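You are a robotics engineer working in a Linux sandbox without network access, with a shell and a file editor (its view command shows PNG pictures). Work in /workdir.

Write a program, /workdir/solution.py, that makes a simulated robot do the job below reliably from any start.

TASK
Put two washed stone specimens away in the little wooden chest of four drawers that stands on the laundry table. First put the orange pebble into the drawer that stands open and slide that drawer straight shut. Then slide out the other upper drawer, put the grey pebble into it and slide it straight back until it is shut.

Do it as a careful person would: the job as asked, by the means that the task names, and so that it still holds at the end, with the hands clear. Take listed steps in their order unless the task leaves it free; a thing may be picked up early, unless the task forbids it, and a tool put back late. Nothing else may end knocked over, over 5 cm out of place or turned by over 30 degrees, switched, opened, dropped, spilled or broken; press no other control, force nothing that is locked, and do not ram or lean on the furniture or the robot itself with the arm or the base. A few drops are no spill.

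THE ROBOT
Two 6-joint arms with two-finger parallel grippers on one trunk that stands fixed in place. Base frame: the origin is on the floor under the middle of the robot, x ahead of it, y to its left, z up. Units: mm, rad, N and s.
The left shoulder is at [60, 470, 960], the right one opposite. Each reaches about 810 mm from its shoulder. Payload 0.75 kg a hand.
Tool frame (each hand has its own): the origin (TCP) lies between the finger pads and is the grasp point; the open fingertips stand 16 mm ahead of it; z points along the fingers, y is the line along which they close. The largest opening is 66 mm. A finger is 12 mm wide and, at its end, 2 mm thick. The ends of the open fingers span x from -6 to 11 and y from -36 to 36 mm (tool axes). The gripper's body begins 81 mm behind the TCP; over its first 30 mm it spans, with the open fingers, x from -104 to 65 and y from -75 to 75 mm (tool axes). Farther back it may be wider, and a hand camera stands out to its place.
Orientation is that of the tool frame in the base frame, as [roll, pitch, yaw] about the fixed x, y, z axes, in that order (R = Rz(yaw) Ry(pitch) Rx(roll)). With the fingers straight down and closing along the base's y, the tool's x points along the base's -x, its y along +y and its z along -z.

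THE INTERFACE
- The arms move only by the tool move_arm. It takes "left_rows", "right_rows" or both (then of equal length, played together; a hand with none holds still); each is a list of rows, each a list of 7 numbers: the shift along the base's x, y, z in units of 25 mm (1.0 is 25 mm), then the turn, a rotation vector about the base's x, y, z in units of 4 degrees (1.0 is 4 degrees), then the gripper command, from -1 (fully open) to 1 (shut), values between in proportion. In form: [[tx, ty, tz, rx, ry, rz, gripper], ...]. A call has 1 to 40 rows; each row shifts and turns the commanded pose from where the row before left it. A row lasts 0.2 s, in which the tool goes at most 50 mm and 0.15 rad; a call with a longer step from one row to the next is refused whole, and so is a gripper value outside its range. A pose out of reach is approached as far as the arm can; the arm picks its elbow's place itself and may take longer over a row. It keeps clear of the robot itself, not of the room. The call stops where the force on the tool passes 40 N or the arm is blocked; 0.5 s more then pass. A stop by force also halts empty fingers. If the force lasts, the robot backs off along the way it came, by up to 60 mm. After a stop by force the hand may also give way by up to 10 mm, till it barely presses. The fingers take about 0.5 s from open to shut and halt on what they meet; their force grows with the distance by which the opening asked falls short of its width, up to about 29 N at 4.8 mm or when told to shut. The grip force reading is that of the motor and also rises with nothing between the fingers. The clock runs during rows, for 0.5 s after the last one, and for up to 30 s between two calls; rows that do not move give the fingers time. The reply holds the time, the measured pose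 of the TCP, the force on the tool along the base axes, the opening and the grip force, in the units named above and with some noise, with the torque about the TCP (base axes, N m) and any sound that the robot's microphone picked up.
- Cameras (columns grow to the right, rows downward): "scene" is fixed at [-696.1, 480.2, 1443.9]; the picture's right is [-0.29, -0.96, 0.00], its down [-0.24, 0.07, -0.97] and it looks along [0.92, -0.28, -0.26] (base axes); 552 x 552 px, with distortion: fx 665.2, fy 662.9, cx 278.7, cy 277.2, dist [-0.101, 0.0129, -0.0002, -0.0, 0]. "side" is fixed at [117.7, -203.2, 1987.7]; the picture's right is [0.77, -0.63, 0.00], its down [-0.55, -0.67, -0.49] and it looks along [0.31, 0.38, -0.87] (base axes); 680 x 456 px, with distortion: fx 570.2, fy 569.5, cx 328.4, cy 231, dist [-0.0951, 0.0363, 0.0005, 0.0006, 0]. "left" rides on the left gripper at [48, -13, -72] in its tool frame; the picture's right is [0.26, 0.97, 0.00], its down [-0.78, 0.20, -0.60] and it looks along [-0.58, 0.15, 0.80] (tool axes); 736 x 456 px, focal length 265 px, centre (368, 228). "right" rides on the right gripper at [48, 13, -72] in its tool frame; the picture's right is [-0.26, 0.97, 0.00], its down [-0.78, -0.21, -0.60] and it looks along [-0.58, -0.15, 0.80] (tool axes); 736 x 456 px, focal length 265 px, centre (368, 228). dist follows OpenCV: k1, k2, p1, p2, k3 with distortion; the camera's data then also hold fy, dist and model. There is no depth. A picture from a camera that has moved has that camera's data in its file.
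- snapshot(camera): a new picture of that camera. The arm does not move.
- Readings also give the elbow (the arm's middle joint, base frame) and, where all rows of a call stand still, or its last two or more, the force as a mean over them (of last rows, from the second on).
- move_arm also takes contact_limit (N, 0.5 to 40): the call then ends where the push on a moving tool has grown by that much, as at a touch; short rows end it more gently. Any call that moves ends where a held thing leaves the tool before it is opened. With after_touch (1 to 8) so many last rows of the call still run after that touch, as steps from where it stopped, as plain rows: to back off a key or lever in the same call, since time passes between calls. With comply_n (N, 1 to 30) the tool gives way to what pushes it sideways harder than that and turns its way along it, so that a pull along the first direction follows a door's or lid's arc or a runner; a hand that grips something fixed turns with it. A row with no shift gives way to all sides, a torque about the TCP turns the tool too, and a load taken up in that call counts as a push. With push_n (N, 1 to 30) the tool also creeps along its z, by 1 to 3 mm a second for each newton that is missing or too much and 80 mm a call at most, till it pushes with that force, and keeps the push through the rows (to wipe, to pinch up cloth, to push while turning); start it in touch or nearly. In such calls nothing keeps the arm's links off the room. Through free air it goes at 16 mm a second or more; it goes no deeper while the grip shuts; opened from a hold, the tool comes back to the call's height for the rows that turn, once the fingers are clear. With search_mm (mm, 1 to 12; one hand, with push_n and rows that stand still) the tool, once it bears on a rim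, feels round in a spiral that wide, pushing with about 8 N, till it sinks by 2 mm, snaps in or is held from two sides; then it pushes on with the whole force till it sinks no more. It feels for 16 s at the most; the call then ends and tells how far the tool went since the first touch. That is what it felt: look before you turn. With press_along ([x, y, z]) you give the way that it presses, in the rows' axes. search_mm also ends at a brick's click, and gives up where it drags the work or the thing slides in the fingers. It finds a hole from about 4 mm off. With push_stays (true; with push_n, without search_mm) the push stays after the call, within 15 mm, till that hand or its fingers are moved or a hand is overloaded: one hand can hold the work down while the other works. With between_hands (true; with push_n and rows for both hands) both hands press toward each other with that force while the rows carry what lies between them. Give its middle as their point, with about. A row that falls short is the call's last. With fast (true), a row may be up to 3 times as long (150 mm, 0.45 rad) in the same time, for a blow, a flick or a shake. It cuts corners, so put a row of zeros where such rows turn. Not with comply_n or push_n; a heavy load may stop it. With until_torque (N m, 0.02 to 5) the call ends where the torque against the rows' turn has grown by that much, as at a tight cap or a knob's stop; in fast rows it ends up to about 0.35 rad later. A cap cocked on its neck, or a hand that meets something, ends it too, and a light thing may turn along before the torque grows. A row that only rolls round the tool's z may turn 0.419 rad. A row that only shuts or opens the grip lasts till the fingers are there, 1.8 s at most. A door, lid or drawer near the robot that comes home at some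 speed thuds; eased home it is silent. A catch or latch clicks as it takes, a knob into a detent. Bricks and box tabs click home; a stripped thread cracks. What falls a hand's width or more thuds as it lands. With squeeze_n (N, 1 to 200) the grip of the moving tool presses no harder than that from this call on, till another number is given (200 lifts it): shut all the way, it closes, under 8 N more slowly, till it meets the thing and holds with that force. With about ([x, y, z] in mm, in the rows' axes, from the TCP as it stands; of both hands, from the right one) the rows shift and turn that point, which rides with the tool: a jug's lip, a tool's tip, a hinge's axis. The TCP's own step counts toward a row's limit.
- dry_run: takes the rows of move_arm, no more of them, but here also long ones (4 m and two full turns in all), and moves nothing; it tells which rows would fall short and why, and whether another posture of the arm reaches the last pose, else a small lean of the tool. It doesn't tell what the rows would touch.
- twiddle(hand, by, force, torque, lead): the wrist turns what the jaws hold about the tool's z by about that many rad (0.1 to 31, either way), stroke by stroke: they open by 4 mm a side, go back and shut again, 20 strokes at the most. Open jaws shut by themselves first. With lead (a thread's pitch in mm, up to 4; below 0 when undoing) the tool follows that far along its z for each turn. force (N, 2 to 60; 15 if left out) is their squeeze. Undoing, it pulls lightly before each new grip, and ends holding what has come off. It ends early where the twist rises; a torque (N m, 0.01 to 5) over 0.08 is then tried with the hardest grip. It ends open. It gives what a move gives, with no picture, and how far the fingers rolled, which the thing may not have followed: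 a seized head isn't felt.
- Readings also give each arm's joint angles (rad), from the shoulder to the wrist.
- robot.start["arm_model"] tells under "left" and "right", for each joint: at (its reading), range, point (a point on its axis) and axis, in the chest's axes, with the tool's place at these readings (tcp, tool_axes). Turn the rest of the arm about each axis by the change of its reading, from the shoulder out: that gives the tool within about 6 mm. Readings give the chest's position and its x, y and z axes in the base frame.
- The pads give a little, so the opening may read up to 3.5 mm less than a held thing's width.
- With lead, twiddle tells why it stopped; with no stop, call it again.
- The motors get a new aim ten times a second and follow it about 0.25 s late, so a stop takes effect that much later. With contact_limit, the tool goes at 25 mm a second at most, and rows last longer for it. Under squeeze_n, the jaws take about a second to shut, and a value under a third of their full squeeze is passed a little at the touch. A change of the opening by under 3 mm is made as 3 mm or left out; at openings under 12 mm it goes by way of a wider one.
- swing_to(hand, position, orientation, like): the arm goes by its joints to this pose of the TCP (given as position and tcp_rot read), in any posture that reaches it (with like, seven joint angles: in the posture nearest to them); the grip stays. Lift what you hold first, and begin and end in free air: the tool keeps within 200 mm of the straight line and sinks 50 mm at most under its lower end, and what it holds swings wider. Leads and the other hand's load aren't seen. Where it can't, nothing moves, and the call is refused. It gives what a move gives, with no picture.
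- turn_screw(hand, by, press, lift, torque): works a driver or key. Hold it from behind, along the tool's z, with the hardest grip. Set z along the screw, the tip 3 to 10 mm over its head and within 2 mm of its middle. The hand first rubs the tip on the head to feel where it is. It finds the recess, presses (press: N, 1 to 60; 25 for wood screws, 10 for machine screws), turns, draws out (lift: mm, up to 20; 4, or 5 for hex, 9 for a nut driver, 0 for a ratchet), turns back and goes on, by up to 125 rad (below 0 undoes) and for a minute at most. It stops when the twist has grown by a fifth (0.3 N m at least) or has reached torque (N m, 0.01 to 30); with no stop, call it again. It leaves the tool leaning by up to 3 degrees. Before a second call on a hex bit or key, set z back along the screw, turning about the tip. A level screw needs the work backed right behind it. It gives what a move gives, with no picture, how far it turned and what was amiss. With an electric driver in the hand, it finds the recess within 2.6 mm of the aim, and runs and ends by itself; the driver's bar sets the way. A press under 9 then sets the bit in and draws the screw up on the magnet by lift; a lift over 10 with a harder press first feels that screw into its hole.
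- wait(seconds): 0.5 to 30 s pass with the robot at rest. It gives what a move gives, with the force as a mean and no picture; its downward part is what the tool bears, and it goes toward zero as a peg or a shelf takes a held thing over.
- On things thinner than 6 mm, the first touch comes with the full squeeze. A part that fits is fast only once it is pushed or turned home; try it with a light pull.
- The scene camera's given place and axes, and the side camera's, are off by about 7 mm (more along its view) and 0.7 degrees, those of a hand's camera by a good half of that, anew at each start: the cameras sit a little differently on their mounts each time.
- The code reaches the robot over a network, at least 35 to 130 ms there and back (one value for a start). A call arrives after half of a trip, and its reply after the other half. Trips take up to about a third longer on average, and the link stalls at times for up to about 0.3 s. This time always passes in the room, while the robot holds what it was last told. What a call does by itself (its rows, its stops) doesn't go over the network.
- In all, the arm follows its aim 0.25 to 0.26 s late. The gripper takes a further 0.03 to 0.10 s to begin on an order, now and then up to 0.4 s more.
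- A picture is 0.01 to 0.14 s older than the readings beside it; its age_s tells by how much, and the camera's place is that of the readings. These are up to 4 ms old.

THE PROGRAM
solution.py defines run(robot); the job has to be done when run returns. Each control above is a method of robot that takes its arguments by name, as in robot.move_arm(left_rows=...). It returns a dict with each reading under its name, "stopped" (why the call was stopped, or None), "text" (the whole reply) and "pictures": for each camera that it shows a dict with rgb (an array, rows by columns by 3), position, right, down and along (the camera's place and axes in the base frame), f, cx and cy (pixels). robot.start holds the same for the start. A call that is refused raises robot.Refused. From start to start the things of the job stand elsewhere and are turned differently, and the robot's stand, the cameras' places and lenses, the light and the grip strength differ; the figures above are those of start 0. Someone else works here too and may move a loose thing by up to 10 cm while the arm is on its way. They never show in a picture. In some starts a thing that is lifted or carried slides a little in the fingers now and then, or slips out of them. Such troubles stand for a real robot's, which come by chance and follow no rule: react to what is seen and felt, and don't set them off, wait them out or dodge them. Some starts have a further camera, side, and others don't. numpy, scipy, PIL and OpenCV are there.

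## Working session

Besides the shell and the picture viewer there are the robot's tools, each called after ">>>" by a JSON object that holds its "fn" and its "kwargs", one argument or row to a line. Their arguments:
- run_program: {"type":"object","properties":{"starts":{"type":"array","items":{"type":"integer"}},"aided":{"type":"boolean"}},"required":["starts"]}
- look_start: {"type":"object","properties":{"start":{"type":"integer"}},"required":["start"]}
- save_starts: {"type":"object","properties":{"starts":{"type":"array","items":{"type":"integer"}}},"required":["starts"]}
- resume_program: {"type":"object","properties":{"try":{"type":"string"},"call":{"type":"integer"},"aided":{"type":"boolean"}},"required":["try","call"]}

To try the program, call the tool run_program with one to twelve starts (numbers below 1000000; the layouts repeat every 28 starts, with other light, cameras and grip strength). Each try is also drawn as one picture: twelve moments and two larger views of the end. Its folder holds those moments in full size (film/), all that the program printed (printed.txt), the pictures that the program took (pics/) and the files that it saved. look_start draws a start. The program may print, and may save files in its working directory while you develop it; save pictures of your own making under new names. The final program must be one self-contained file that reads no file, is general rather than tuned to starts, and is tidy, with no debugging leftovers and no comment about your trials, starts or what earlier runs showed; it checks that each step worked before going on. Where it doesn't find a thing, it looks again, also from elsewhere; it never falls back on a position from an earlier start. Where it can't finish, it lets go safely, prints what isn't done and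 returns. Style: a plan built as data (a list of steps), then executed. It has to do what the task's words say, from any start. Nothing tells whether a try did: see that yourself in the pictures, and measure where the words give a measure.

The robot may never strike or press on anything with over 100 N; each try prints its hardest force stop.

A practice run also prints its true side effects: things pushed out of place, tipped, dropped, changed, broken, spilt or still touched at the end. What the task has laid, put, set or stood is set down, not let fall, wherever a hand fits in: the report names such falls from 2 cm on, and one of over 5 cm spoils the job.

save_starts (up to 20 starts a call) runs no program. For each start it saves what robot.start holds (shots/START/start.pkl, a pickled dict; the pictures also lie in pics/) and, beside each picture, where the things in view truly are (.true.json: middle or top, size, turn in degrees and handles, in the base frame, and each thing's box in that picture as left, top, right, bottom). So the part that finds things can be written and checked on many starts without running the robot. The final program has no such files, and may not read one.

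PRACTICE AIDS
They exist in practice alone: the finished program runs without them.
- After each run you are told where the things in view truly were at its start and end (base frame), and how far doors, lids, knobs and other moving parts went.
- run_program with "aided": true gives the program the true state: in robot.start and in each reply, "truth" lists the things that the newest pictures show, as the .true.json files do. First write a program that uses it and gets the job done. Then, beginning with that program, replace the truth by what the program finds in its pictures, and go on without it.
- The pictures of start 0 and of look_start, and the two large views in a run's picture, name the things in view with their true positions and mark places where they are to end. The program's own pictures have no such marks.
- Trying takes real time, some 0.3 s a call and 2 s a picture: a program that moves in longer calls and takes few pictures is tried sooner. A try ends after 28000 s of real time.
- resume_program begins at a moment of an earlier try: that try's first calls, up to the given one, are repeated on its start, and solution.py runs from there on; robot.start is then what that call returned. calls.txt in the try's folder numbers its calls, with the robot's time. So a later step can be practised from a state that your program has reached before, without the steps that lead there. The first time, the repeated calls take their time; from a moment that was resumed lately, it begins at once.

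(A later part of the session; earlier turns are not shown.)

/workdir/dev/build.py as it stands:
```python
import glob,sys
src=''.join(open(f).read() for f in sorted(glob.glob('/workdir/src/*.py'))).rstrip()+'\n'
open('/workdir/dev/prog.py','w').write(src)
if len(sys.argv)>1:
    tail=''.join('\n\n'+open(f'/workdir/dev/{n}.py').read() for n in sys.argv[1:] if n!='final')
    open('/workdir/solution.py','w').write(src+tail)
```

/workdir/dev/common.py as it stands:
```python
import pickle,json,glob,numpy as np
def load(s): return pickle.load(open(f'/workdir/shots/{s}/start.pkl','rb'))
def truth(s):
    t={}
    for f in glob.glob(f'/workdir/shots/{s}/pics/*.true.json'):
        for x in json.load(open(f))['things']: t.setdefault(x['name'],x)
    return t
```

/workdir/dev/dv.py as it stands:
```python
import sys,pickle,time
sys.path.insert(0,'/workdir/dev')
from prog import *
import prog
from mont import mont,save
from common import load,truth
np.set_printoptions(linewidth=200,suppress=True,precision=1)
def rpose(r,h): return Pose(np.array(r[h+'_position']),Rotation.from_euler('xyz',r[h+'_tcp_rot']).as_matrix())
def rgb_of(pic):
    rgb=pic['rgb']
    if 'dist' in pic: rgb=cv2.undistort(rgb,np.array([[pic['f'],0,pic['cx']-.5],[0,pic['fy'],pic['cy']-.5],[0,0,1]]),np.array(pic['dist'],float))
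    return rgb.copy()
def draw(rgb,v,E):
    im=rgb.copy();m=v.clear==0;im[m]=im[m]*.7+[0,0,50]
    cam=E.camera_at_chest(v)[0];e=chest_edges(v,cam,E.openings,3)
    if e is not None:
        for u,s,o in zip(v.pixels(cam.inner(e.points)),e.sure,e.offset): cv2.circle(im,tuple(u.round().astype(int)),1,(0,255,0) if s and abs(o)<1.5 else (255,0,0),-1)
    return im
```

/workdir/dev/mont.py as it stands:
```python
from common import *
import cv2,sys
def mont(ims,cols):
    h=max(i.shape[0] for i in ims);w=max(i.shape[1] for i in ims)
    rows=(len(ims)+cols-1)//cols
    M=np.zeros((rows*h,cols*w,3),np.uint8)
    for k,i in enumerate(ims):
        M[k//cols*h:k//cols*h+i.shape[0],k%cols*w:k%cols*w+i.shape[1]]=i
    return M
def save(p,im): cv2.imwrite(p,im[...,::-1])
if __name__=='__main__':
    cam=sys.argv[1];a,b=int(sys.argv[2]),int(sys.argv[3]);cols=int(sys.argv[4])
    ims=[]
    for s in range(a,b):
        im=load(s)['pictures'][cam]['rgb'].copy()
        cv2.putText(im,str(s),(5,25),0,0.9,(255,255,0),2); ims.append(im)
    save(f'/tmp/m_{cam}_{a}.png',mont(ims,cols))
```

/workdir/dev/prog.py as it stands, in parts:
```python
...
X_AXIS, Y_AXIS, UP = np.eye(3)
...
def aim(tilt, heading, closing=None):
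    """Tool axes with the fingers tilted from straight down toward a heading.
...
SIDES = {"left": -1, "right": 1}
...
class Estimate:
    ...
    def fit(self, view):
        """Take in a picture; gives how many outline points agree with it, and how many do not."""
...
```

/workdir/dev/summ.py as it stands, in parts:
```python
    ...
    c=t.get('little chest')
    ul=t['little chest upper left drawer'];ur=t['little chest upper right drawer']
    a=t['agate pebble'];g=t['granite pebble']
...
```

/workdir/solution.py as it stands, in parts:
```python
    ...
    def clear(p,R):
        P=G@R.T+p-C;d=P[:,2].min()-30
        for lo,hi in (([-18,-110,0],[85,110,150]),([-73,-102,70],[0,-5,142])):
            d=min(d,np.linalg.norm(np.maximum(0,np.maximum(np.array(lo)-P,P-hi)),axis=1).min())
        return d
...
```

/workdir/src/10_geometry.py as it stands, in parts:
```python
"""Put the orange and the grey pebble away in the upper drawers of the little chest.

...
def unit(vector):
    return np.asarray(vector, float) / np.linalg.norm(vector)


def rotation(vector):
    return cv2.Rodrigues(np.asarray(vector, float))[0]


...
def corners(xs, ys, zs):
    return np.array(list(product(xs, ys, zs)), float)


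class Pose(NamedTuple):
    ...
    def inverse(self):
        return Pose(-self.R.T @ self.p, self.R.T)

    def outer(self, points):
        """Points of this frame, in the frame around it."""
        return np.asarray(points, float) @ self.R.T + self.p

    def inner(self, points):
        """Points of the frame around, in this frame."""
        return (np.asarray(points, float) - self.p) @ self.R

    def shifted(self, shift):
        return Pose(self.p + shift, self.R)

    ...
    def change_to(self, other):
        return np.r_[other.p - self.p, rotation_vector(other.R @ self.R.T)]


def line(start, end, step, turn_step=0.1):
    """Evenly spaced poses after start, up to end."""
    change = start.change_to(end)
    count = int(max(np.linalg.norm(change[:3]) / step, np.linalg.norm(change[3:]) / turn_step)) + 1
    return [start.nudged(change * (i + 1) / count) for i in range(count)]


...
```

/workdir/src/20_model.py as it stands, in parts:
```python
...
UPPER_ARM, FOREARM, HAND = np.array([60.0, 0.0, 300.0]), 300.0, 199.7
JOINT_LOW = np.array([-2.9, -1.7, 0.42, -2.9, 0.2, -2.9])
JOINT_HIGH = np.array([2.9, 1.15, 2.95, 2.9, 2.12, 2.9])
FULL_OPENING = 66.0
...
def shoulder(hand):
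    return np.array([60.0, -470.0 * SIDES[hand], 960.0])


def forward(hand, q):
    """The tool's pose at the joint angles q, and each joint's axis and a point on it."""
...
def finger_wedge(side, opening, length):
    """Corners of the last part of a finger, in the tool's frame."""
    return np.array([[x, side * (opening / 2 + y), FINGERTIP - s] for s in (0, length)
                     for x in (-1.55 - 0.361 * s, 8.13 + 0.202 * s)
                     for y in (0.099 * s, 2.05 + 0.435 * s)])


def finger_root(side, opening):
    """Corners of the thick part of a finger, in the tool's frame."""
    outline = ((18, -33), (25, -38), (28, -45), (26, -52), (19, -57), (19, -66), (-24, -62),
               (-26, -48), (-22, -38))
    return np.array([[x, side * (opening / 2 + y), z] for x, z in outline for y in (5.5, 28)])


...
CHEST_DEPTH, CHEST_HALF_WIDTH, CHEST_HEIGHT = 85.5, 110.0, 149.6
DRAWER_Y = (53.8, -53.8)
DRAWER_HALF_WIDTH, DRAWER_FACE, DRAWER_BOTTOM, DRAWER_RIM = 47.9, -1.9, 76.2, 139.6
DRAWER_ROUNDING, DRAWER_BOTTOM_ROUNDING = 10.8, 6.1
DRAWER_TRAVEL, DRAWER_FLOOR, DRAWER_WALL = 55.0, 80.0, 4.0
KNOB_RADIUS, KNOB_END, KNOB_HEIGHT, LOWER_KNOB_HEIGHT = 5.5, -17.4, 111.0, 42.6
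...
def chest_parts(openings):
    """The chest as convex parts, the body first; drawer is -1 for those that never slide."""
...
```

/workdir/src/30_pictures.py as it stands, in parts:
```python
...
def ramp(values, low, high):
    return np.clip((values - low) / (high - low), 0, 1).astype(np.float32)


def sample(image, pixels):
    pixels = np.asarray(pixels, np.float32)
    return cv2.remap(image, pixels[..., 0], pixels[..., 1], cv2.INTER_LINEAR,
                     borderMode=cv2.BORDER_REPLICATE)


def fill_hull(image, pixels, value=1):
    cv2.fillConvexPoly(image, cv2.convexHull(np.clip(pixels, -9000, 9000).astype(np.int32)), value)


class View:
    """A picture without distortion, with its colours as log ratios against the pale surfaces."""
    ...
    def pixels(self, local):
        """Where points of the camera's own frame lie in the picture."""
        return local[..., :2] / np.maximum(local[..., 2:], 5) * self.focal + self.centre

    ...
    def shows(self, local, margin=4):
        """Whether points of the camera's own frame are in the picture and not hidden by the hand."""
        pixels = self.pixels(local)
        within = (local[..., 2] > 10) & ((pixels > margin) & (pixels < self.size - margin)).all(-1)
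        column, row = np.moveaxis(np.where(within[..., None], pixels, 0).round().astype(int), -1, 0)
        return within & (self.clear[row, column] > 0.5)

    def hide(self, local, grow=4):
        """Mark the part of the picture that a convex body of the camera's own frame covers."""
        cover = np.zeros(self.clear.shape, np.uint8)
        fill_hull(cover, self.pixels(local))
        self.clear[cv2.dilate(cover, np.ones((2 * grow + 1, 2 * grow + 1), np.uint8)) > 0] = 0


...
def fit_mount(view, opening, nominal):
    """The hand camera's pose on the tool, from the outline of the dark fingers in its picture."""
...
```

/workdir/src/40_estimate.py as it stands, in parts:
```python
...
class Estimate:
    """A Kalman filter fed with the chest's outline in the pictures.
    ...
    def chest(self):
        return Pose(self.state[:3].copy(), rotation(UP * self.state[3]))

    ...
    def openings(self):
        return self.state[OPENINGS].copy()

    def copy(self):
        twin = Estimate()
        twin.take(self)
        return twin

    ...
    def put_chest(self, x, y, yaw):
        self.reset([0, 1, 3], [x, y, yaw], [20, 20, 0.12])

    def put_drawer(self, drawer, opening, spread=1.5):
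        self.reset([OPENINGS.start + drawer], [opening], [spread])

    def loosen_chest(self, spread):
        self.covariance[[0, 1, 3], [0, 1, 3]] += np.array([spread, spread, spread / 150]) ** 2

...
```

```bash
cd /workdir; cat > src/50_finding.py <<'E'
# ------------------------------------------------------------------------------- finding the things

WORK_LOW, WORK_HIGH = np.array([150.0, -550.0]), np.array([800.0, 620.0])


def chest_guesses(views, estimate, count=3):
    """Places (x, y, yaw) on the table where the chest's shape best covers wood in the pictures."""
    places = corners(*(np.arange(low, high, 14) for low, high in zip(WORK_LOW + [150, 0], WORK_HIGH)),
                     [estimate.table])
    box = chest_parts((0, 0))[0].points
    filling = corners((10, 75), np.linspace(-100, 100, 6), np.linspace(12, 138, 4))
    yaws = (0.0, -0.35, 0.35)
    scores = np.zeros((len(yaws), len(places)))
    for view, (index, yaw) in product(views, enumerate(yaws)):
        camera, turn, wood = estimate.camera(view), rotation(UP * yaw), view.wood * view.clear
        local = camera.inner(places[:, None] + filling @ turn.T)
        outline = view.pixels(camera.inner(places[:, None] + box @ turn.T))
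        low, high = outline.min(1), outline.max(1)
        area = 0.8 * (high - low).prod(1) + 1
        shared = area * (sample(wood, view.pixels(local)) * view.shows(local)).mean(1)
        (left, top), (right, bottom) = (np.clip(edge, 0, view.size).astype(int).T
                                        for edge in (low - (high - low) / 5, high + (high - low) / 5))
        sums = cv2.integral(wood)
        around = sums[bottom, right] - sums[top, right] - sums[bottom, left] + sums[top, left]
        scores[index] += (0.5 if view.hand else 1) * shared / (area + np.maximum(around - shared, 0))
    guesses = []
    while len(guesses) < count and scores.max() > 0.15:
        index, best = np.unravel_index(scores.argmax(), scores.shape)
        guesses.append((*places[best, :2], yaws[index]))
        scores[:, np.linalg.norm(places - places[best], axis=1) < 120] = 0
    return guesses


def orange_tint(view):
    hue = 1 - ramp(view.yellowness - view.redness, 0.15, 0.3)
    return ((view.redness + view.yellowness) / 0.6 * hue * ramp(view.yellowness, 0, 0.1)
            * ramp(view.light, -2.2, -1.8))


def grey_tint(view):
    blueness = -view.redness - view.yellowness - 0.06 * view.light
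    usable = (view.light > -1.6) & (np.abs(blueness) < 0.3) & (view.clear > 0)
    small = np.where(usable, 128 + 400 * blueness, 128).astype(np.uint8)[::4, ::4]
    ground = cv2.resize(cv2.medianBlur(small, 41).astype(np.float32), tuple(view.size))
    return cv2.GaussianBlur(np.clip(blueness - (ground - 128) / 400, -0.05, 1), (0, 0), 1.0) / 0.12 * (view.light > -1.8)


@dataclass(frozen=True)
class Pebble:
    name: str
    tint: object
    width: float
    height: float


ORANGE = Pebble("orange pebble", orange_tint, 34.5, 20.0)
GREY = Pebble("grey pebble", grey_tint, 35.5, 29.0)


class Sighting(NamedTuple):
    centre: np.ndarray
    shape: np.ndarray
    score: float
    whole: bool


def patches(mask, least=20):
    """Convex outlines of the patches of a mask."""
    mask = cv2.morphologyEx(mask.astype(np.uint8), cv2.MORPH_OPEN, np.ones((3, 3), np.uint8))
    outlines = cv2.findContours(mask, cv2.RETR_LIST, cv2.CHAIN_APPROX_SIMPLE)[0]
    return [cv2.convexHull(outline)[:, 0] for outline in outlines
            if -cv2.contourArea(outline, oriented=True) >= least]


def ellipsoid(view, camera, outline, level, height):
    """Centre and squared half axes (a matrix) of a lying, rounded thing with its middle at a level."""
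    rays = view.rays(outline) @ camera.R.T
    ray = unit(rays.mean(0))
    if ray[2] > -0.15:
        return None
    across = unit(np.cross(UP, ray) + 1e-9 * X_AXIS)
    basis = np.array([across, np.cross(ray, across)])
    distance = (level - camera.p[2]) / ray[2]
    moments = cv2.moments((rays @ basis.T / (rays @ ray)[:, None] * distance).astype(np.float32))
    if distance < 30 or moments["m00"] < 1:
        return None
    ray = ray * distance + np.array([moments["m10"], moments["m01"]]) @ basis / moments["m00"]
    seen = 4 * np.array([[moments["mu20"], moments["mu11"]], [moments["mu11"], moments["mu02"]]]) / moments["m00"]
    unfold = np.linalg.inv(basis[:, :2])
    shape = np.diag([0, 0, height ** 2 / 4])
    shape[:2, :2] = unfold @ (seen - basis @ shape @ basis.T) @ unfold.T
    return camera.p + ray * (level - camera.p[2]) / ray[2], shape, seen, basis


def sightings(view, camera, pebble, floor):
    """What looks like this pebble lying on a floor at that height, the likeliest first."""
    tint, found = pebble.tint(view), []
    for outline in patches((tint > 0.45) & (view.clear > 0)):
        thing = ellipsoid(view, camera, outline, floor + pebble.height / 2, pebble.height)
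        if thing is None or (thing[0][:2] < WORK_LOW).any() or (thing[0][:2] > WORK_HIGH).any():
            continue
        centre, shape, seen, basis = thing
        expected = basis @ np.diag([pebble.width, pebble.width, pebble.height]) ** 2 @ basis.T / 4
        ratios = np.sqrt(np.abs(np.linalg.eigvals(np.linalg.solve(expected, seen))))
        if ratios.min() < 0.35 or ratios.max() > 1.5:
            continue
        body, halo, near = (np.zeros(tint.shape, np.uint8) for _ in range(3))
        for image, scale in ((body, 1), (near, 1.2), (halo, 1.7)):
            fill_hull(image, outline.mean(0) + (outline - outline.mean(0)) * scale)
        body, near, halo = body > 0, near > 0, (halo > near) & (view.clear > 0)
        if not halo.any():
            continue
        strength = np.median(tint[body])
        score = (np.exp(-2 * np.sum(np.log(ratios) ** 2) - np.log(max(strength, 0.01)) ** 2)
                 * np.mean(np.abs(tint[halo]) < 0.45) * np.mean(tint[body] > 0.45)
                 * ramp(np.percentile(view.light[halo], 75), -1.6, -1.0))
        whole = view.clear[near].min() > 0 and outline.min() > 2 and (outline < view.size - 3).all()
        found.append(Sighting(centre, shape, float(score), bool(whole)))
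    return sorted(found, key=lambda sighting: -sighting.score)


E
python3 dev/build.py
cat >> dev/dv.py <<'E'
def start_views(d,E):
    V={}
    for c,pic in d['pictures'].items():
        v=View(pic)
        if c in SIDES:
            T=rpose(d,c);w=d[c+'_grip_width'];E.mounts[c],g=fit_mount(v,w,T.inverse()@v.camera);v.hand=c;v.q=inverse(c,T);v.g=g
            for sd in(1,-1): v.hide(E.mounts[c].inner(finger_wedge(sd,w,56)));v.hide(E.mounts[c].inner(finger_root(sd,w)))
        V[c]=v
    return V
E
cat > dev/t7.py <<'E'
from dv import *
for s in range(40):
    d=load(s);T=truth(s);E=Estimate();t=time.time();V=start_views(d,E)
    C=np.array(T['little chest upper left drawer']['handles'][0])+[10.5,-53,-111]
    out=f"{s} m{V['left'].g:.2f},{V['right'].g:.2f} "
    for cams in(list(V),['scene','left','right']):
        g=chest_guesses([V[c] for c in cams],E);out+=' C'+str([int(np.hypot(*(np.array(x[:2])-C[:2]))) for x in g])+(f"{g[0][2]}" if g else '')
    for peb,n in((ORANGE,'agate pebble'),(GREY,'granite pebble')):
        out+=' |'
        for c,v in V.items():
            S=[x for x in sightings(v,E.camera(v),peb,900) if x.score>.08]
            if S: out+=' '+c[:2]+':'+','.join(f"{np.linalg.norm(x.centre-T[n]['centre']):.0f}/{x.score*100:.0f}" for x in S[:3])
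    print(out,f'{time.time()-t:.1f}s')
E
python3 dev/t7.py
```

```text
0 m0.99,0.91  C[9, 133, 127]0.0 C[15, 117, 139]0.0 | sc:7/78 ri:633/18 le:25/92,219/11,236/9 si:11/88,363/44,328/9 | sc:11/78,533/32,721/14 ri:853/30 le:20/61 si:11/64,675/15 0.5s
1 m0.97,0.95  C[10, 116, 136]-0.35 C[60, 66, 192]0.0 | sc:15/57 si:4/92 | sc:12/35,443/24,233/18 le:21/45 si:6/57,650/23,746/13 0.5s
2 m0.89,0.95  C[15, 116, 143]0.0 C[18, 114, 147]0.0 | sc:6/85 le:40/89 si:11/90,147/18 | sc:8/77,617/34 ri:949/45,845/28,844/22 le:22/65 si:9/82,760/37 0.5s
3 m1.00,0.93  C[15, 114, 138]0.0 C[22, 106, 554]0.0 | sc:9/89 le:491/27 si:11/68,146/29 | sc:10/55 le:9/60 si:9/23,477/17 0.5s
4 m0.90,0.99  C[7, 120, 120]0.0 C[9, 136, 341]-0.35 | sc:14/88,418/27 si:7/90,508/19 | sc:12/69,876/33,777/13 ri:889/40 le:11/59 si:3/36,738/30,692/28 0.5s
5 m0.96,0.98  C[10, 122, 132]0.0 C[20, 110, 593]0.0 | sc:16/83,64/29,364/28 ri:322/40 le:627/15 si:2/85,442/54,409/16 | sc:22/53,796/46,774/25 le:16/45,497/14 si:3/59 0.5s
6 m0.71,0.95  C[12, 164, 134]0.0 C[20, 107, 146]0.0 | sc:35/81 le:8/96 si:9/88,535/13,555/9 | sc:33/76 ri:792/43,652/30 le:12/52 si:7/31 0.5s
7 m1.00,0.94  C[4, 128, 124]0.0 C[18, 136, 104]0.0 | sc:37/85 le:654/12 si:15/89,405/21 | sc:30/86,304/24,116/16 le:20/13 si:13/71,763/28,919/21 0.5s
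8 m0.96,0.93  C[13, 138, 116]0.0 C[13, 151, 116]0.0 | sc:11/90 le:506/15,677/10 si:4/85 | sc:11/47 si:1/58,540/19 0.5s
9 m0.99,0.71  C[12, 124, 128]0.0 C[56, 69, 189]0.0 | sc:45/75 si:4/83,160/29,208/24 | sc:44/85 le:17/86 si:5/65,620/26 0.5s
10 m0.98,0.94  C[9, 128, 126]0.0 C[4, 122, 125]0.0 | sc:17/88 le:29/93,500/36 si:3/80,557/48,268/27 | sc:14/88,663/39,377/8 ri:933/31 le:12/59 si:5/75 0.5s
11 m0.94,0.95  C[23, 122, 130]0.0 C[51, 94, 334]0.0 | sc:38/82 ri:620/9 si:11/89,187/15 | sc:30/68,527/56,635/41 le:10/65,337/17 si:6/38,863/25 0.5s
12 m0.99,0.94  C[4, 128, 126]0.0 C[4, 128, 124]0.0 | sc:14/96,453/27,469/24 si:12/90 | sc:15/66,708/22 le:37/48 si:10/65,768/27,808/9 0.5s
13 m1.00,0.98  C[1, 129, 121]0.0 C[32, 158, 88]0.0 | sc:17/72 ri:32/88,283/33 si:4/49 | sc:382/26 ri:699/35,690/33 si:630/68,468/44,4/41 0.5s
14 m0.98,0.94  C[6, 114, 130]0.0 C[10, 163, 116]0.0 | sc:27/89,803/12 ri:29/94 si:5/83,305/27,302/22 | sc:38/78,451/38,365/21 le:31/77,486/32,534/8 si:7/51,703/24 0.5s
15 m0.96,0.21  C[33, 96, 162]0.0 C[74, 189, 88]0.0 | sc:18/88 le:769/34 si:4/84 | sc:14/83,576/38,131/28 ri:401/8 le:621/35 si:4/65,450/32,485/18 0.5s
16 m0.96,0.97  C[23, 110, 149]-0.35 C[51, 316, 97]-0.35 | sc:11/85 le:8/78 si:9/79 | sc:16/83,593/22,402/20 le:6/75 si:10/79,592/39,682/16 0.5s
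17 m1.00,1.00  C[10, 122, 132]0.0 C[10, 122, 132]0.0 | sc:12/85,280/19,238/12 ri:589/19 si:2/69,267/36,147/29 | sc:13/67,687/30 le:45/47,567/19 si:2/61,506/47,578/11 0.5s
18 m0.96,0.92  C[9, 118, 134]0.0 C[20, 110, 135]0.0 | sc:18/88 ri:57/82 le:28/21 si:3/87,334/18 | sc:19/88,733/45,586/15 ri:703/16 le:23/85 si:3/80,478/19 0.5s
19 m1.00,0.94  C[19, 115, 144]0.0 C[50, 74, 109]0.0 | sc:3/84,449/9,486/9 ri:43/38 si:8/86,189/43,223/18 | sc:528/43 le:22/77,582/12 si:9/69,643/19,552/16 0.5s
20 m0.96,0.96  C[13, 138, 112]0.0 C[108, 56, 229]-0.35 | sc:19/90 ri:7/90,551/10 si:13/85,111/55,303/25 | sc:33/72,610/29 le:463/15 si:8/69,717/24,579/21 0.5s
21 m1.00,0.97  C[4, 133, 122]0.0 C[304, 47, 417]-0.35 | sc:21/83 le:680/19 si:2/82,348/33,383/24 | sc:26/85 le:15/61 si:2/73,597/14 0.5s
22 m0.95,0.95  C[24, 111, 142]0.0 C[18, 125, 128]0.0 | sc:20/71,159/10 le:12/94,406/11 si:22/83 | sc:21/43 le:11/83 si:20/75,629/23 0.5s
23 m1.00,0.92  C[10, 129, 124]0.0 C[10, 129, 114]0.0 | sc:26/77,437/38 ri:454/17 si:3/84,169/39,481/29 | sc:28/77 le:22/69,322/19 si:6/73,742/24,555/18 0.5s
24 m0.97,0.96  C[12, 122, 136]0.0 C[7, 122, 120]0.0 | sc:8/87,676/31 le:5/27 si:2/49,363/11 | sc:12/83,515/29 ri:843/48,808/41 le:4/81 si:6/79,732/26,757/20 0.5s
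25 m0.97,0.94  C[10, 122, 134]0.0 C[49, 80, 172]0.35 | sc:22/74 le:501/32 si:4/76,234/46,392/31 | sc:768/58,498/42,599/38 le:358/25 si:1/55,906/41 0.5s
26 m0.96,0.67  C[13, 138, 116]0.0 C[46, 94, 172]0.0 | sc:15/92,387/27,633/19 ri:589/18 si:13/90,280/18,319/15 | sc:19/78,441/18 le:5/78,443/8 si:11/69,493/44 0.6s
27 m0.75,0.99  C[18, 108, 144]0.0 C[18, 144, 109]0.0 | sc:4/85 si:11/85,100/38,466/38 | sc:7/84,530/28 si:8/71,755/31 0.5s
28 m0.96,0.89  C[18, 128, 104]0.0 C[18, 107, 107]0.0 | sc:25/76 le:25/90,341/15,125/14 si:15/82 | sc:522/41,274/31 le:21/79 si:15/78,779/32,657/11 0.5s
29 m0.96,0.95  C[6, 126, 124]0.0 C[18, 137, 107]0.0 | sc:15/80 si:5/85,276/41 | sc:12/59,581/14,162/12 le:23/49 si:736/63,7/48 0.5s
30 m1.00,0.38  C[15, 114, 139]0.0 C[31, 114, 153]0.35 | sc:0/63 ri:606/31,553/28,507/26 le:32/88,425/12 si:11/93,212/10,233/9 | sc:554/45,295/29,492/24 ri:946/29,847/21 le:15/51 si:8/54 0.5s
31 m1.00,0.94  C[4, 121, 130]0.0 C[26, 106, 147]0.0 | sc:14/91 si:4/80,176/38,255/21 | sc:11/75,510/35 ri:851/45,751/17 le:11/80 si:8/63,654/47,621/18 0.5s
32 m0.98,0.91  C[12, 120, 136]0.0 C[51, 316, 116]-0.35 | sc:23/80,442/26 ri:413/14 le:21/89 si:7/90,568/32,112/11 | sc:45/68,183/48 ri:886/53 le:12/72 si:6/47,758/10 0.5s
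33 m1.00,0.96  C[25, 118, 141]0.0 C[10, 116, 136]0.0 | sc:5/74,389/49 si:18/80,401/18,472/9 | sc:4/78,734/24 ri:679/41 le:15/67 si:20/69,81/35 0.5s
34 m0.97,0.95  C[7, 180, 120]0.0 C[7, 120, 113]0.0 | sc:4/91 le:6/95 si:6/85,296/15,261/12 | sc:7/83 ri:794/50,765/28 le:13/73 si:3/58 0.5s
35 m0.99,0.91  C[4, 128, 135]0.0 C[9, 114, 135]0.0 | sc:15/90,515/9 le:728/20 si:9/84,708/33,303/24 | sc:11/91,339/11 ri:917/26 le:13/71 si:11/87,865/16 0.5s
36 m1.00,0.93  C[6, 132, 122]0.0 C[39, 80, 152]0.35 | sc:33/72,347/12 si:12/87,212/40,174/26 | sc:491/41,363/38,373/31 si:13/44,561/28 0.5s
37 m0.70,0.97  C[2, 127, 131]0.0 C[52, 73, 92]-0.35 | sc:19/57,230/9 le:17/94 si:9/88,155/27 | sc:5/42,111/25 le:19/71,399/23 si:7/42,578/10 0.5s
38 m1.00,0.92  C[15, 143, 117]0.35 C[41, 129, 137]0.0 | sc:30/84 ri:461/14,491/9 si:12/85,234/13 | sc:27/89,672/36 ri:1038/45,919/33 le:18/81 si:7/69,990/50,934/44 0.5s
39 m1.00,0.98  C[6, 130, 137]0.0 C[20, 109, 218]0.0 | sc:14/66 si:17/91 | sc:4/45,285/26 le:11/40 si:919/33,19/29,947/11 0.5s
```

```bash
cd /workdir; cat > /tmp/a.py <<'E'
import sys; sys.path.insert(0,'dev')
from dv import *
st,L=pickle.load(open('runs/006_start29/log.pkl','rb'))
S=[l for l in L if l[0]=='snap' and l[1][0]=='t'];print([l[1] for l in S])
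def box(lo,hi): return corners(*zip(lo,hi))
B=[box((-32,-75,-111),(32,75,-72)),box((-104,-25,-135),(-20,25,-81)),box((28,-33,-100),(65,7,-60)),box((-35,-35,-230),(35,35,-111))]
ims=[]
for l in [S[i] for i in(0,3,6,9)]:
    v=View(l[2]);T=rpose(l[3],'left');im=(255*(l[2]['rgb']/255.)**.55).astype(np.uint8)
    for b in B+[f(sd,66) for sd in(1,-1) for f in(finger_root,lambda s,w:finger_wedge(s,w,50))]:
        cv2.polylines(im,[cv2.convexHull(v.pixels(v.camera.inner(T.outer(b))).astype(np.int32))],True,(0,255,0))
    ims.append(im)
save('/tmp/c.png',mont(ims,2))
E
python3 /tmp/a.py
```

```text
['t-45', 't-30', 't-15', 't0', 't15', 't30', 't45', 't60', 't75', 't90', 't105', 't120', 't135', 't150']
```

View /tmp/c.png

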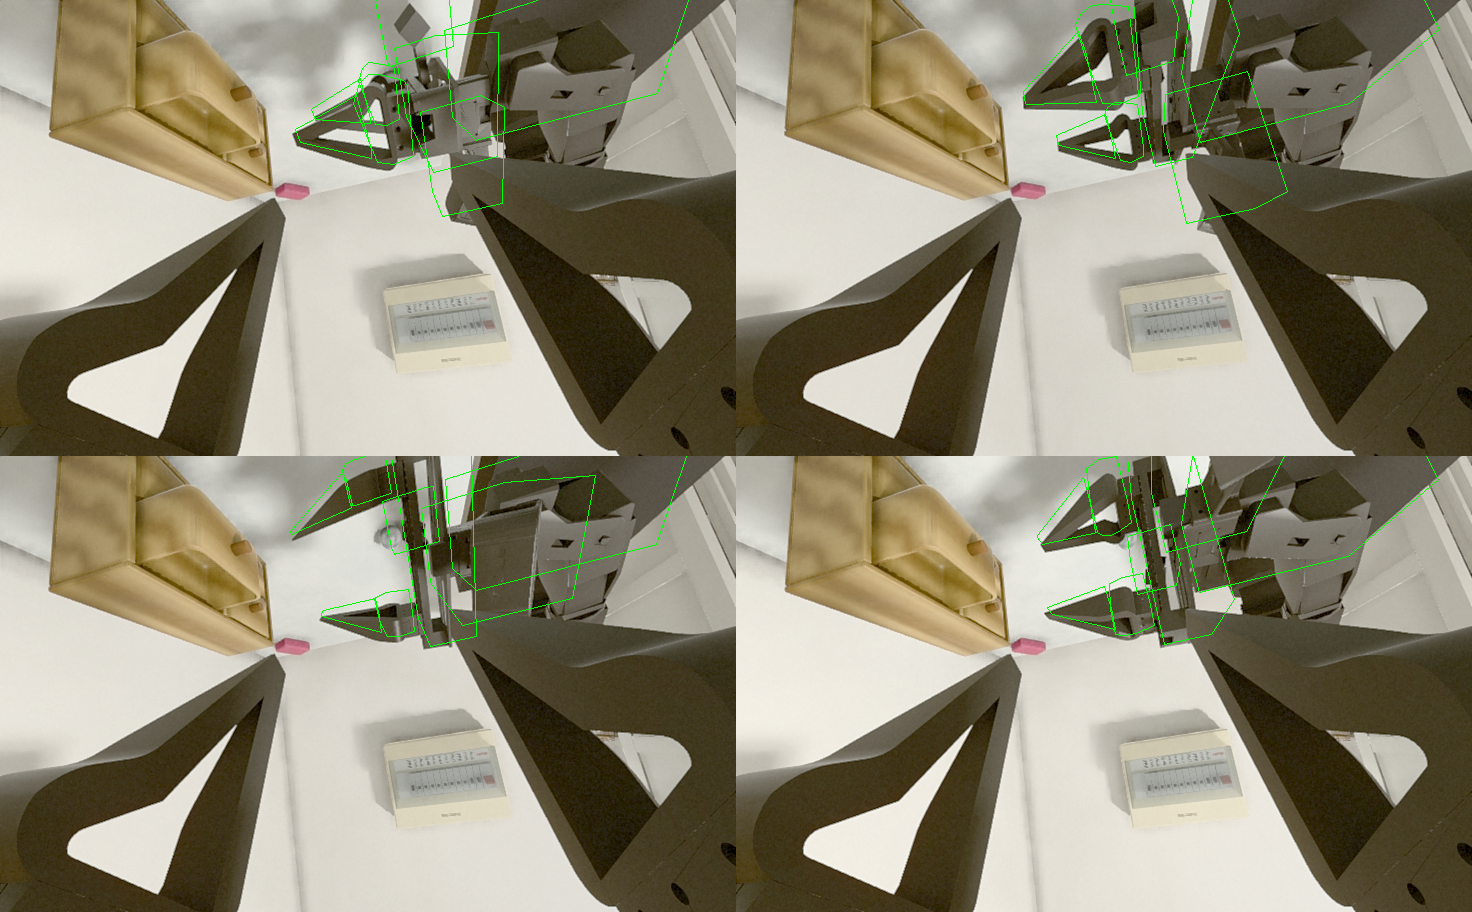

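```bash
cd /workdir; cat > src/60_room.py <<'E'
# ------------------------------------------------------------------------------------ clearances


def solid_distance(*excess):
    """Signed distance to a prism, from the signed distances to its outlines at right angles."""
    excess = np.array(np.broadcast_arrays(*excess))
    return np.sqrt((np.maximum(excess, 0) ** 2).sum(0)) + np.minimum(excess.max(0), 0)


def between(value, low, high):
    return np.maximum(low - value, value - high)


def chest_distance(points, openings, gripped=None):
    """Signed distance from points of the chest's frame to the chest, less a gripped drawer's knob."""
    x, y, z = np.moveaxis(points, -1, 0)
    body = solid_distance(between(x, 0, CHEST_DEPTH), np.abs(y) - CHEST_HALF_WIDTH, z - CHEST_HEIGHT)
    others = []
    for drawer, opening in enumerate(openings):
        aside, front = np.abs(y - DRAWER_Y[drawer]), DRAWER_FACE - opening
        plan = solid_distance(front + DRAWER_ROUNDING - x,
                              aside - DRAWER_HALF_WIDTH + DRAWER_ROUNDING) - DRAWER_ROUNDING
        hollow = np.maximum(plan + DRAWER_WALL, x - front - DRAWER_LENGTH)
        body = np.maximum(body, -np.maximum(hollow, between(z, DRAWER_FLOOR, CHEST_HEIGHT - TOP_BOARD)))
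        others += [solid_distance(np.maximum(plan, -plan - DRAWER_WALL), between(z, DRAWER_BOTTOM, DRAWER_RIM), x - 10),
                   solid_distance(plan, between(z, DRAWER_BOTTOM, DRAWER_FLOOR), x - 10),
                   solid_distance(between(x, KNOB_END, 0), np.hypot(aside, z - LOWER_KNOB_HEIGHT) - KNOB_RADIUS)]
        if drawer != gripped:
            others.append(solid_distance(between(x, KNOB_END - opening, front),
                                         np.hypot(aside, z - KNOB_HEIGHT) - KNOB_RADIUS))
    return np.min([body] + others, axis=0)


def box_skin(low, high, spacing=18):
    points = corners(*(np.linspace(a, b, int((b - a) / spacing) + 2) for a, b in zip(low, high)))
    return points[((points == low) | (points == high)).any(1)]


def finger_points(opening):
    return np.concatenate([finger_wedge(side, opening, length)[4:] for side in (1, -1) for length in range(0, 51, 3)]
                          + [finger_root(side, opening) for side in (1, -1)])


def hand_points(hand, opening):
    """Points all over a hand, in the tool's frame: fingers, rail, camera, mount and wrist."""
    lens = 13 * SIDES[hand]
    boxes = (((-30, -75, -100), (30, 75, -72)), ((30, lens - 16, -98), (65, lens + 16, -62)),
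             ((-104, -38, -135), (-20, 38, -81)), ((-35, -35, -230), (35, 35, -100)))
    return np.concatenate([finger_points(opening)] + [box_skin(low, high) for low, high in boxes])


def placed(poses, points):
    return np.array([pose.outer(points) for pose in poses])


E
python3 - <<'E'
import re
p='/workdir/src/20_model.py';s=open(p).read()
s=s.replace("DRAWER_TRAVEL, DRAWER_FLOOR, DRAWER_WALL = 55.0, 80.0, 4.0","DRAWER_TRAVEL, DRAWER_LENGTH, DRAWER_FLOOR, DRAWER_WALL, TOP_BOARD = 55.0, 71.0, 80.0, 4.5, 6.0")
s=s.replace("JOINT_LOW = np.array([-2.9, -1.7, 0.42,","JOINT_LOW = np.array([-2.9, -1.7, 0.48,")
open(p,'w').write(s)
E
cat > src/70_arm.py <<'E'
# -------------------------------------------------------------------------------------- the arms


def friction_band(hand, q):
    """By how much a command must lead the joints to turn them down (first row) or up."""
    tool, _, points = forward(hand, q)
    lever = np.linalg.norm((tool.p - 100 * tool.R[:, 2] - points[1])[:2])
    return np.array([[-5, 5 - 0.09 * lever, -18, -3, -7, -4], [2, 1, 1, 4, 5, 4]]) / 1000


class Arm:
    """Moves one arm by its true pose, making up for the sag and friction of its joints."""

    def __init__(self, robot, hand, estimate):
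        self.robot, self.hand, self.estimate = robot, hand, estimate
        self.command = None
        self.grip = -1.0
        self.rising = np.zeros(6, int)
        self.learned = np.zeros((2, 6))
        self.read(robot.start)

    def read(self, reply):
        turn = Rotation.from_euler("xyz", reply[f"{self.hand}_tcp_rot"]).as_matrix()
        self.reading = Pose(np.array(reply[f"{self.hand}_position"], float), turn)
        self.q = inverse(self.hand, self.reading)
        self.opening = reply[f"{self.hand}_grip_width"]

    @property
    def pose(self):
        return self.estimate.tool(self.hand, self.q)

    def joints(self, pose):
        return self.estimate.joints(self.hand, pose)

    def reaches(self, *poses, spare=0.0):
        return all((between(self.joints(pose), JOINT_LOW, JOINT_HIGH) < -spare).all() for pose in poses)

    def bearing(self, point):
        x, y, _ = point - shoulder(self.hand)
        return np.arctan2(y, x)

    def led(self, q, rising):
        return q + (friction_band(self.hand, q) + self.learned)[rising, range(6)]

    def align(self):
        """Give the robot an absolute aim, so that it is known what the rows add up from."""
        self.command = forward(self.hand, self.q + friction_band(self.hand, self.q).mean(0))[0]
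        self.read(self.robot.swing_to(hand=self.hand, position=self.command.p.tolist(),
                                      orientation=Rotation.from_matrix(self.command.R).as_euler("xyz").tolist()))

    def send(self, poses, **options):
        """Play commanded poses as rows; gives why they were stopped, if they were."""
        rows = []
        for target in poses:
            for pose in line(self.command, target, 45, 0.14):
                change = self.command.change_to(pose)
                rows.append([*(change[:3] / 25).tolist(), *(np.degrees(change[3:]) / 4).tolist(), self.grip])
                self.command = pose
        for first in range(0, len(rows), 40):
            reply = self.robot.move_arm(**{f"{self.hand}_rows": rows[first:first + 40]}, **options)
            self.read(reply)
            if reply["stopped"]:
                self.command = self.reading
                return reply["stopped"]
        return None

    def follow(self, path, free=True):
        """Go through these joint readings, one a row; in free air, learn how the joints trail."""
        aims, standing, turned = [], self.q, np.zeros(6)
        for q in path:
            rising = np.where(np.abs(q - standing) > 0.0015, q > standing, self.rising).astype(int)
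            if not aims and (rising != self.rising).any():
                aims.append(self.led(standing, rising))
            moved = np.where((q > standing) == rising, q, standing)
            turned = np.where(rising == self.rising, turned, 0) + np.abs(moved - standing)
            standing, self.rising = moved, rising
            aims.append(self.led(q, rising))
        stopped = self.send([forward(self.hand, q)[0] for q in aims + aims[-1:]])
        if free and not stopped:
            miss = np.clip(path[-1] - self.q, -0.015, 0.015) * (turned > 0.002)
            self.learned[self.rising, range(6)] += 0.6 * miss
            self.learned[1 - self.rising, range(6)] += 0.2 * miss
        return stopped

    def glide(self, *poses, step=8.0, free=True):
        """Go along straight lines through true poses."""
        path = [pose for start, end in zip((self.pose,) + poses, poses) for pose in line(start, end, step, step / 120)]
        return self.follow([self.joints(pose) for pose in path], free)

    def settle(self, pose, tolerance=1.0):
        """Correct what is left of the way to a true pose; gives the distance that remains."""
        for _ in range(4):
            miss = self.pose.change_to(pose)
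            if max(np.linalg.norm(miss[:3]), 80 * np.linalg.norm(miss[3:])) < tolerance or self.glide(pose):
                break
        return np.linalg.norm(pose.p - self.pose.p)

    def open_to(self, opening, rows=3, **options):
        self.grip = float(np.clip(1 - 2 * opening / FULL_OPENING, -1, 1))
        return self.send([self.command] * rows, **options)


E
python3 dev/build.py
cat > dev/x1.py <<'E'
import pickle
def run(robot):
    LOG=[];E=Estimate();st=robot.start
    V={}
    nom={}
    def hv(h,pic,w):
        v=View(pic);v.hand=h;v.q=inverse(h,v.camera@nom[h].inverse())
        if h not in done:
            E.mounts[h],g=fit_mount(v,w,nom[h])
            if g>.85: done.add(h)
        for sd in(1,-1): v.hide(E.mounts[h].inner(finger_wedge(sd,w,56)));v.hide(E.mounts[h].inner(finger_root(sd,w)))
        return v
    arms={h:Arm(robot,h,E) for h in SIDES};done=set()
    for c,pic in st['pictures'].items():
        if c in SIDES: nom[c]=arms[c].reading.inverse()@View(pic).camera;V[c]=hv(c,pic,66)
        else: V[c]=View(pic)
    g=chest_guesses(list(V.values()),E)[0];E.put_chest(*g);E.put_drawer(1,55)
    A=arms['left'];h='left'
    of=A.follow
    def follow(path,free=True):
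        q0=A.q;r=of(path,free);LOG.append(('f',q0,np.array(path),A.q,inverse(h,A.command),A.rising.copy(),free,r));return r
    A.follow=follow
    def tr(tag):
        r=robot.snapshot(camera='side');T={x['name']:x for x in r['truth']}
        print(tag,[ (T[k]['now'],T[k]['handles'][0]) for k in('little chest upper left drawer','little chest upper right drawer') if k in T],T.get('little chest',{}).get('yaw'))
    def look(tag):
        pic=robot.snapshot(camera=h)['pictures'][h];v=hv(h,pic,A.opening);r=E.fit(v);LOG.append(('p',tag,pic,A.opening,v.q,E.state.copy()));print(tag,r,E.state[:6].round(2))
    def travel(P):
        q=A.joints(P);n=int(max(np.abs(q-A.q).max()/.08,np.linalg.norm(P.p-A.pose.p)/25))+2
        r=A.follow([A.q+(q-A.q)*(1-np.cos(np.pi*(i+1)/n))/2 for i in range(n)]);print('  travel',r,A.pose.change_to(P)[:3].round(1))
    def vp(target,tilt,head,dist,closing=None):
        for dt in np.radians([0,5,10,15,20,25,30]):
            R=aim(tilt+dt,head,closing);P=Pose(target-R@(unit([-.2,.05,1])*dist+E.mounts[h].p),R)
            if A.reaches(P): return P
    p0=A.reading;A.align();print('align',p0.change_to(A.reading).round(3),A.command.change_to(A.reading).round(3))
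    T=lambda:E.chest.outer([10,0,80]);b=A.bearing(T())
    for i,(t,k,d) in enumerate(((.6,.8,300),(.95,.2,230),(.45,.6,240))):
        travel(vp(T(),t,b*k,d));look(f'cal{i}')
    def knob(dr,o):
        for a,bb in sorted(product(np.radians([0,-15,-30,-45,-60]),np.radians([35,45])),key=lambda x:abs(x[0])):
            z=np.array([np.cos(bb),np.sin(bb)*np.sin(a),-np.sin(bb)*np.cos(a)]);y=np.array([0,np.cos(a),np.sin(a)]);R=np.c_[np.cross(y,z),y,z]
            f=lambda o:E.chest@Pose(np.array([-10-o,DRAWER_Y[dr],KNOB_HEIGHT])-R@[3.3,0,12.6],R)
            if A.reaches(f(-3),f(85),spare=.05): return f(o)
    def slide(dr,to):
        o=E.openings[dr];A.open_to(34,rows=1)
        travel(knob(dr,o+60).shifted(15*UP));look('pre');A.glide(knob(dr,o+25));print(' settle',A.settle(knob(dr,o+25)));look('pre2');o=E.openings[dr]
        A.glide(knob(dr,o),step=5);print(' settle',A.settle(knob(dr,o)));tr('before');A.open_to(0,rows=5);print(' width',A.opening);look('gripped');tr('gripped')
        P=A.pose;Ps=[knob(dr,x) for x in np.linspace(o,to,4)[1:]]
        for Q in Ps:
            r=A.glide(Q,step=4,free=False);print(' slid',r,A.pose.change_to(Q)[:3].round(1),A.opening);tr('')
        A.open_to(34);A.glide(knob(dr,to+35));E.loosen_chest(3);E.put_drawer(dr,np.clip(to,0,55),3);look('after');travel(knob(dr,to+70).shifted(70*UP));look('after2');tr('after')
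    slide(1,-2);slide(0,55)
    tgt=E.chest.outer([-25,DRAWER_Y[0],120]);b=A.bearing(tgt)
    travel(Pose(tgt+[-50,20,120],aim(.6,b)))
    for i,(t,cl) in enumerate(((.5,0),(.5,-.8),(.6,-1.5))):
        R=aim(t,b,b+np.pi/2+cl);P=Pose(tgt+[-15,0,80],R)
        if A.reaches(P): A.open_to(66,1);travel(P);look(f'top{i}')
    pickle.dump((E.mounts,nom,LOG),open('log.pkl','wb'))
E
python3 dev/build.py x1
```

```text
(no output)
```

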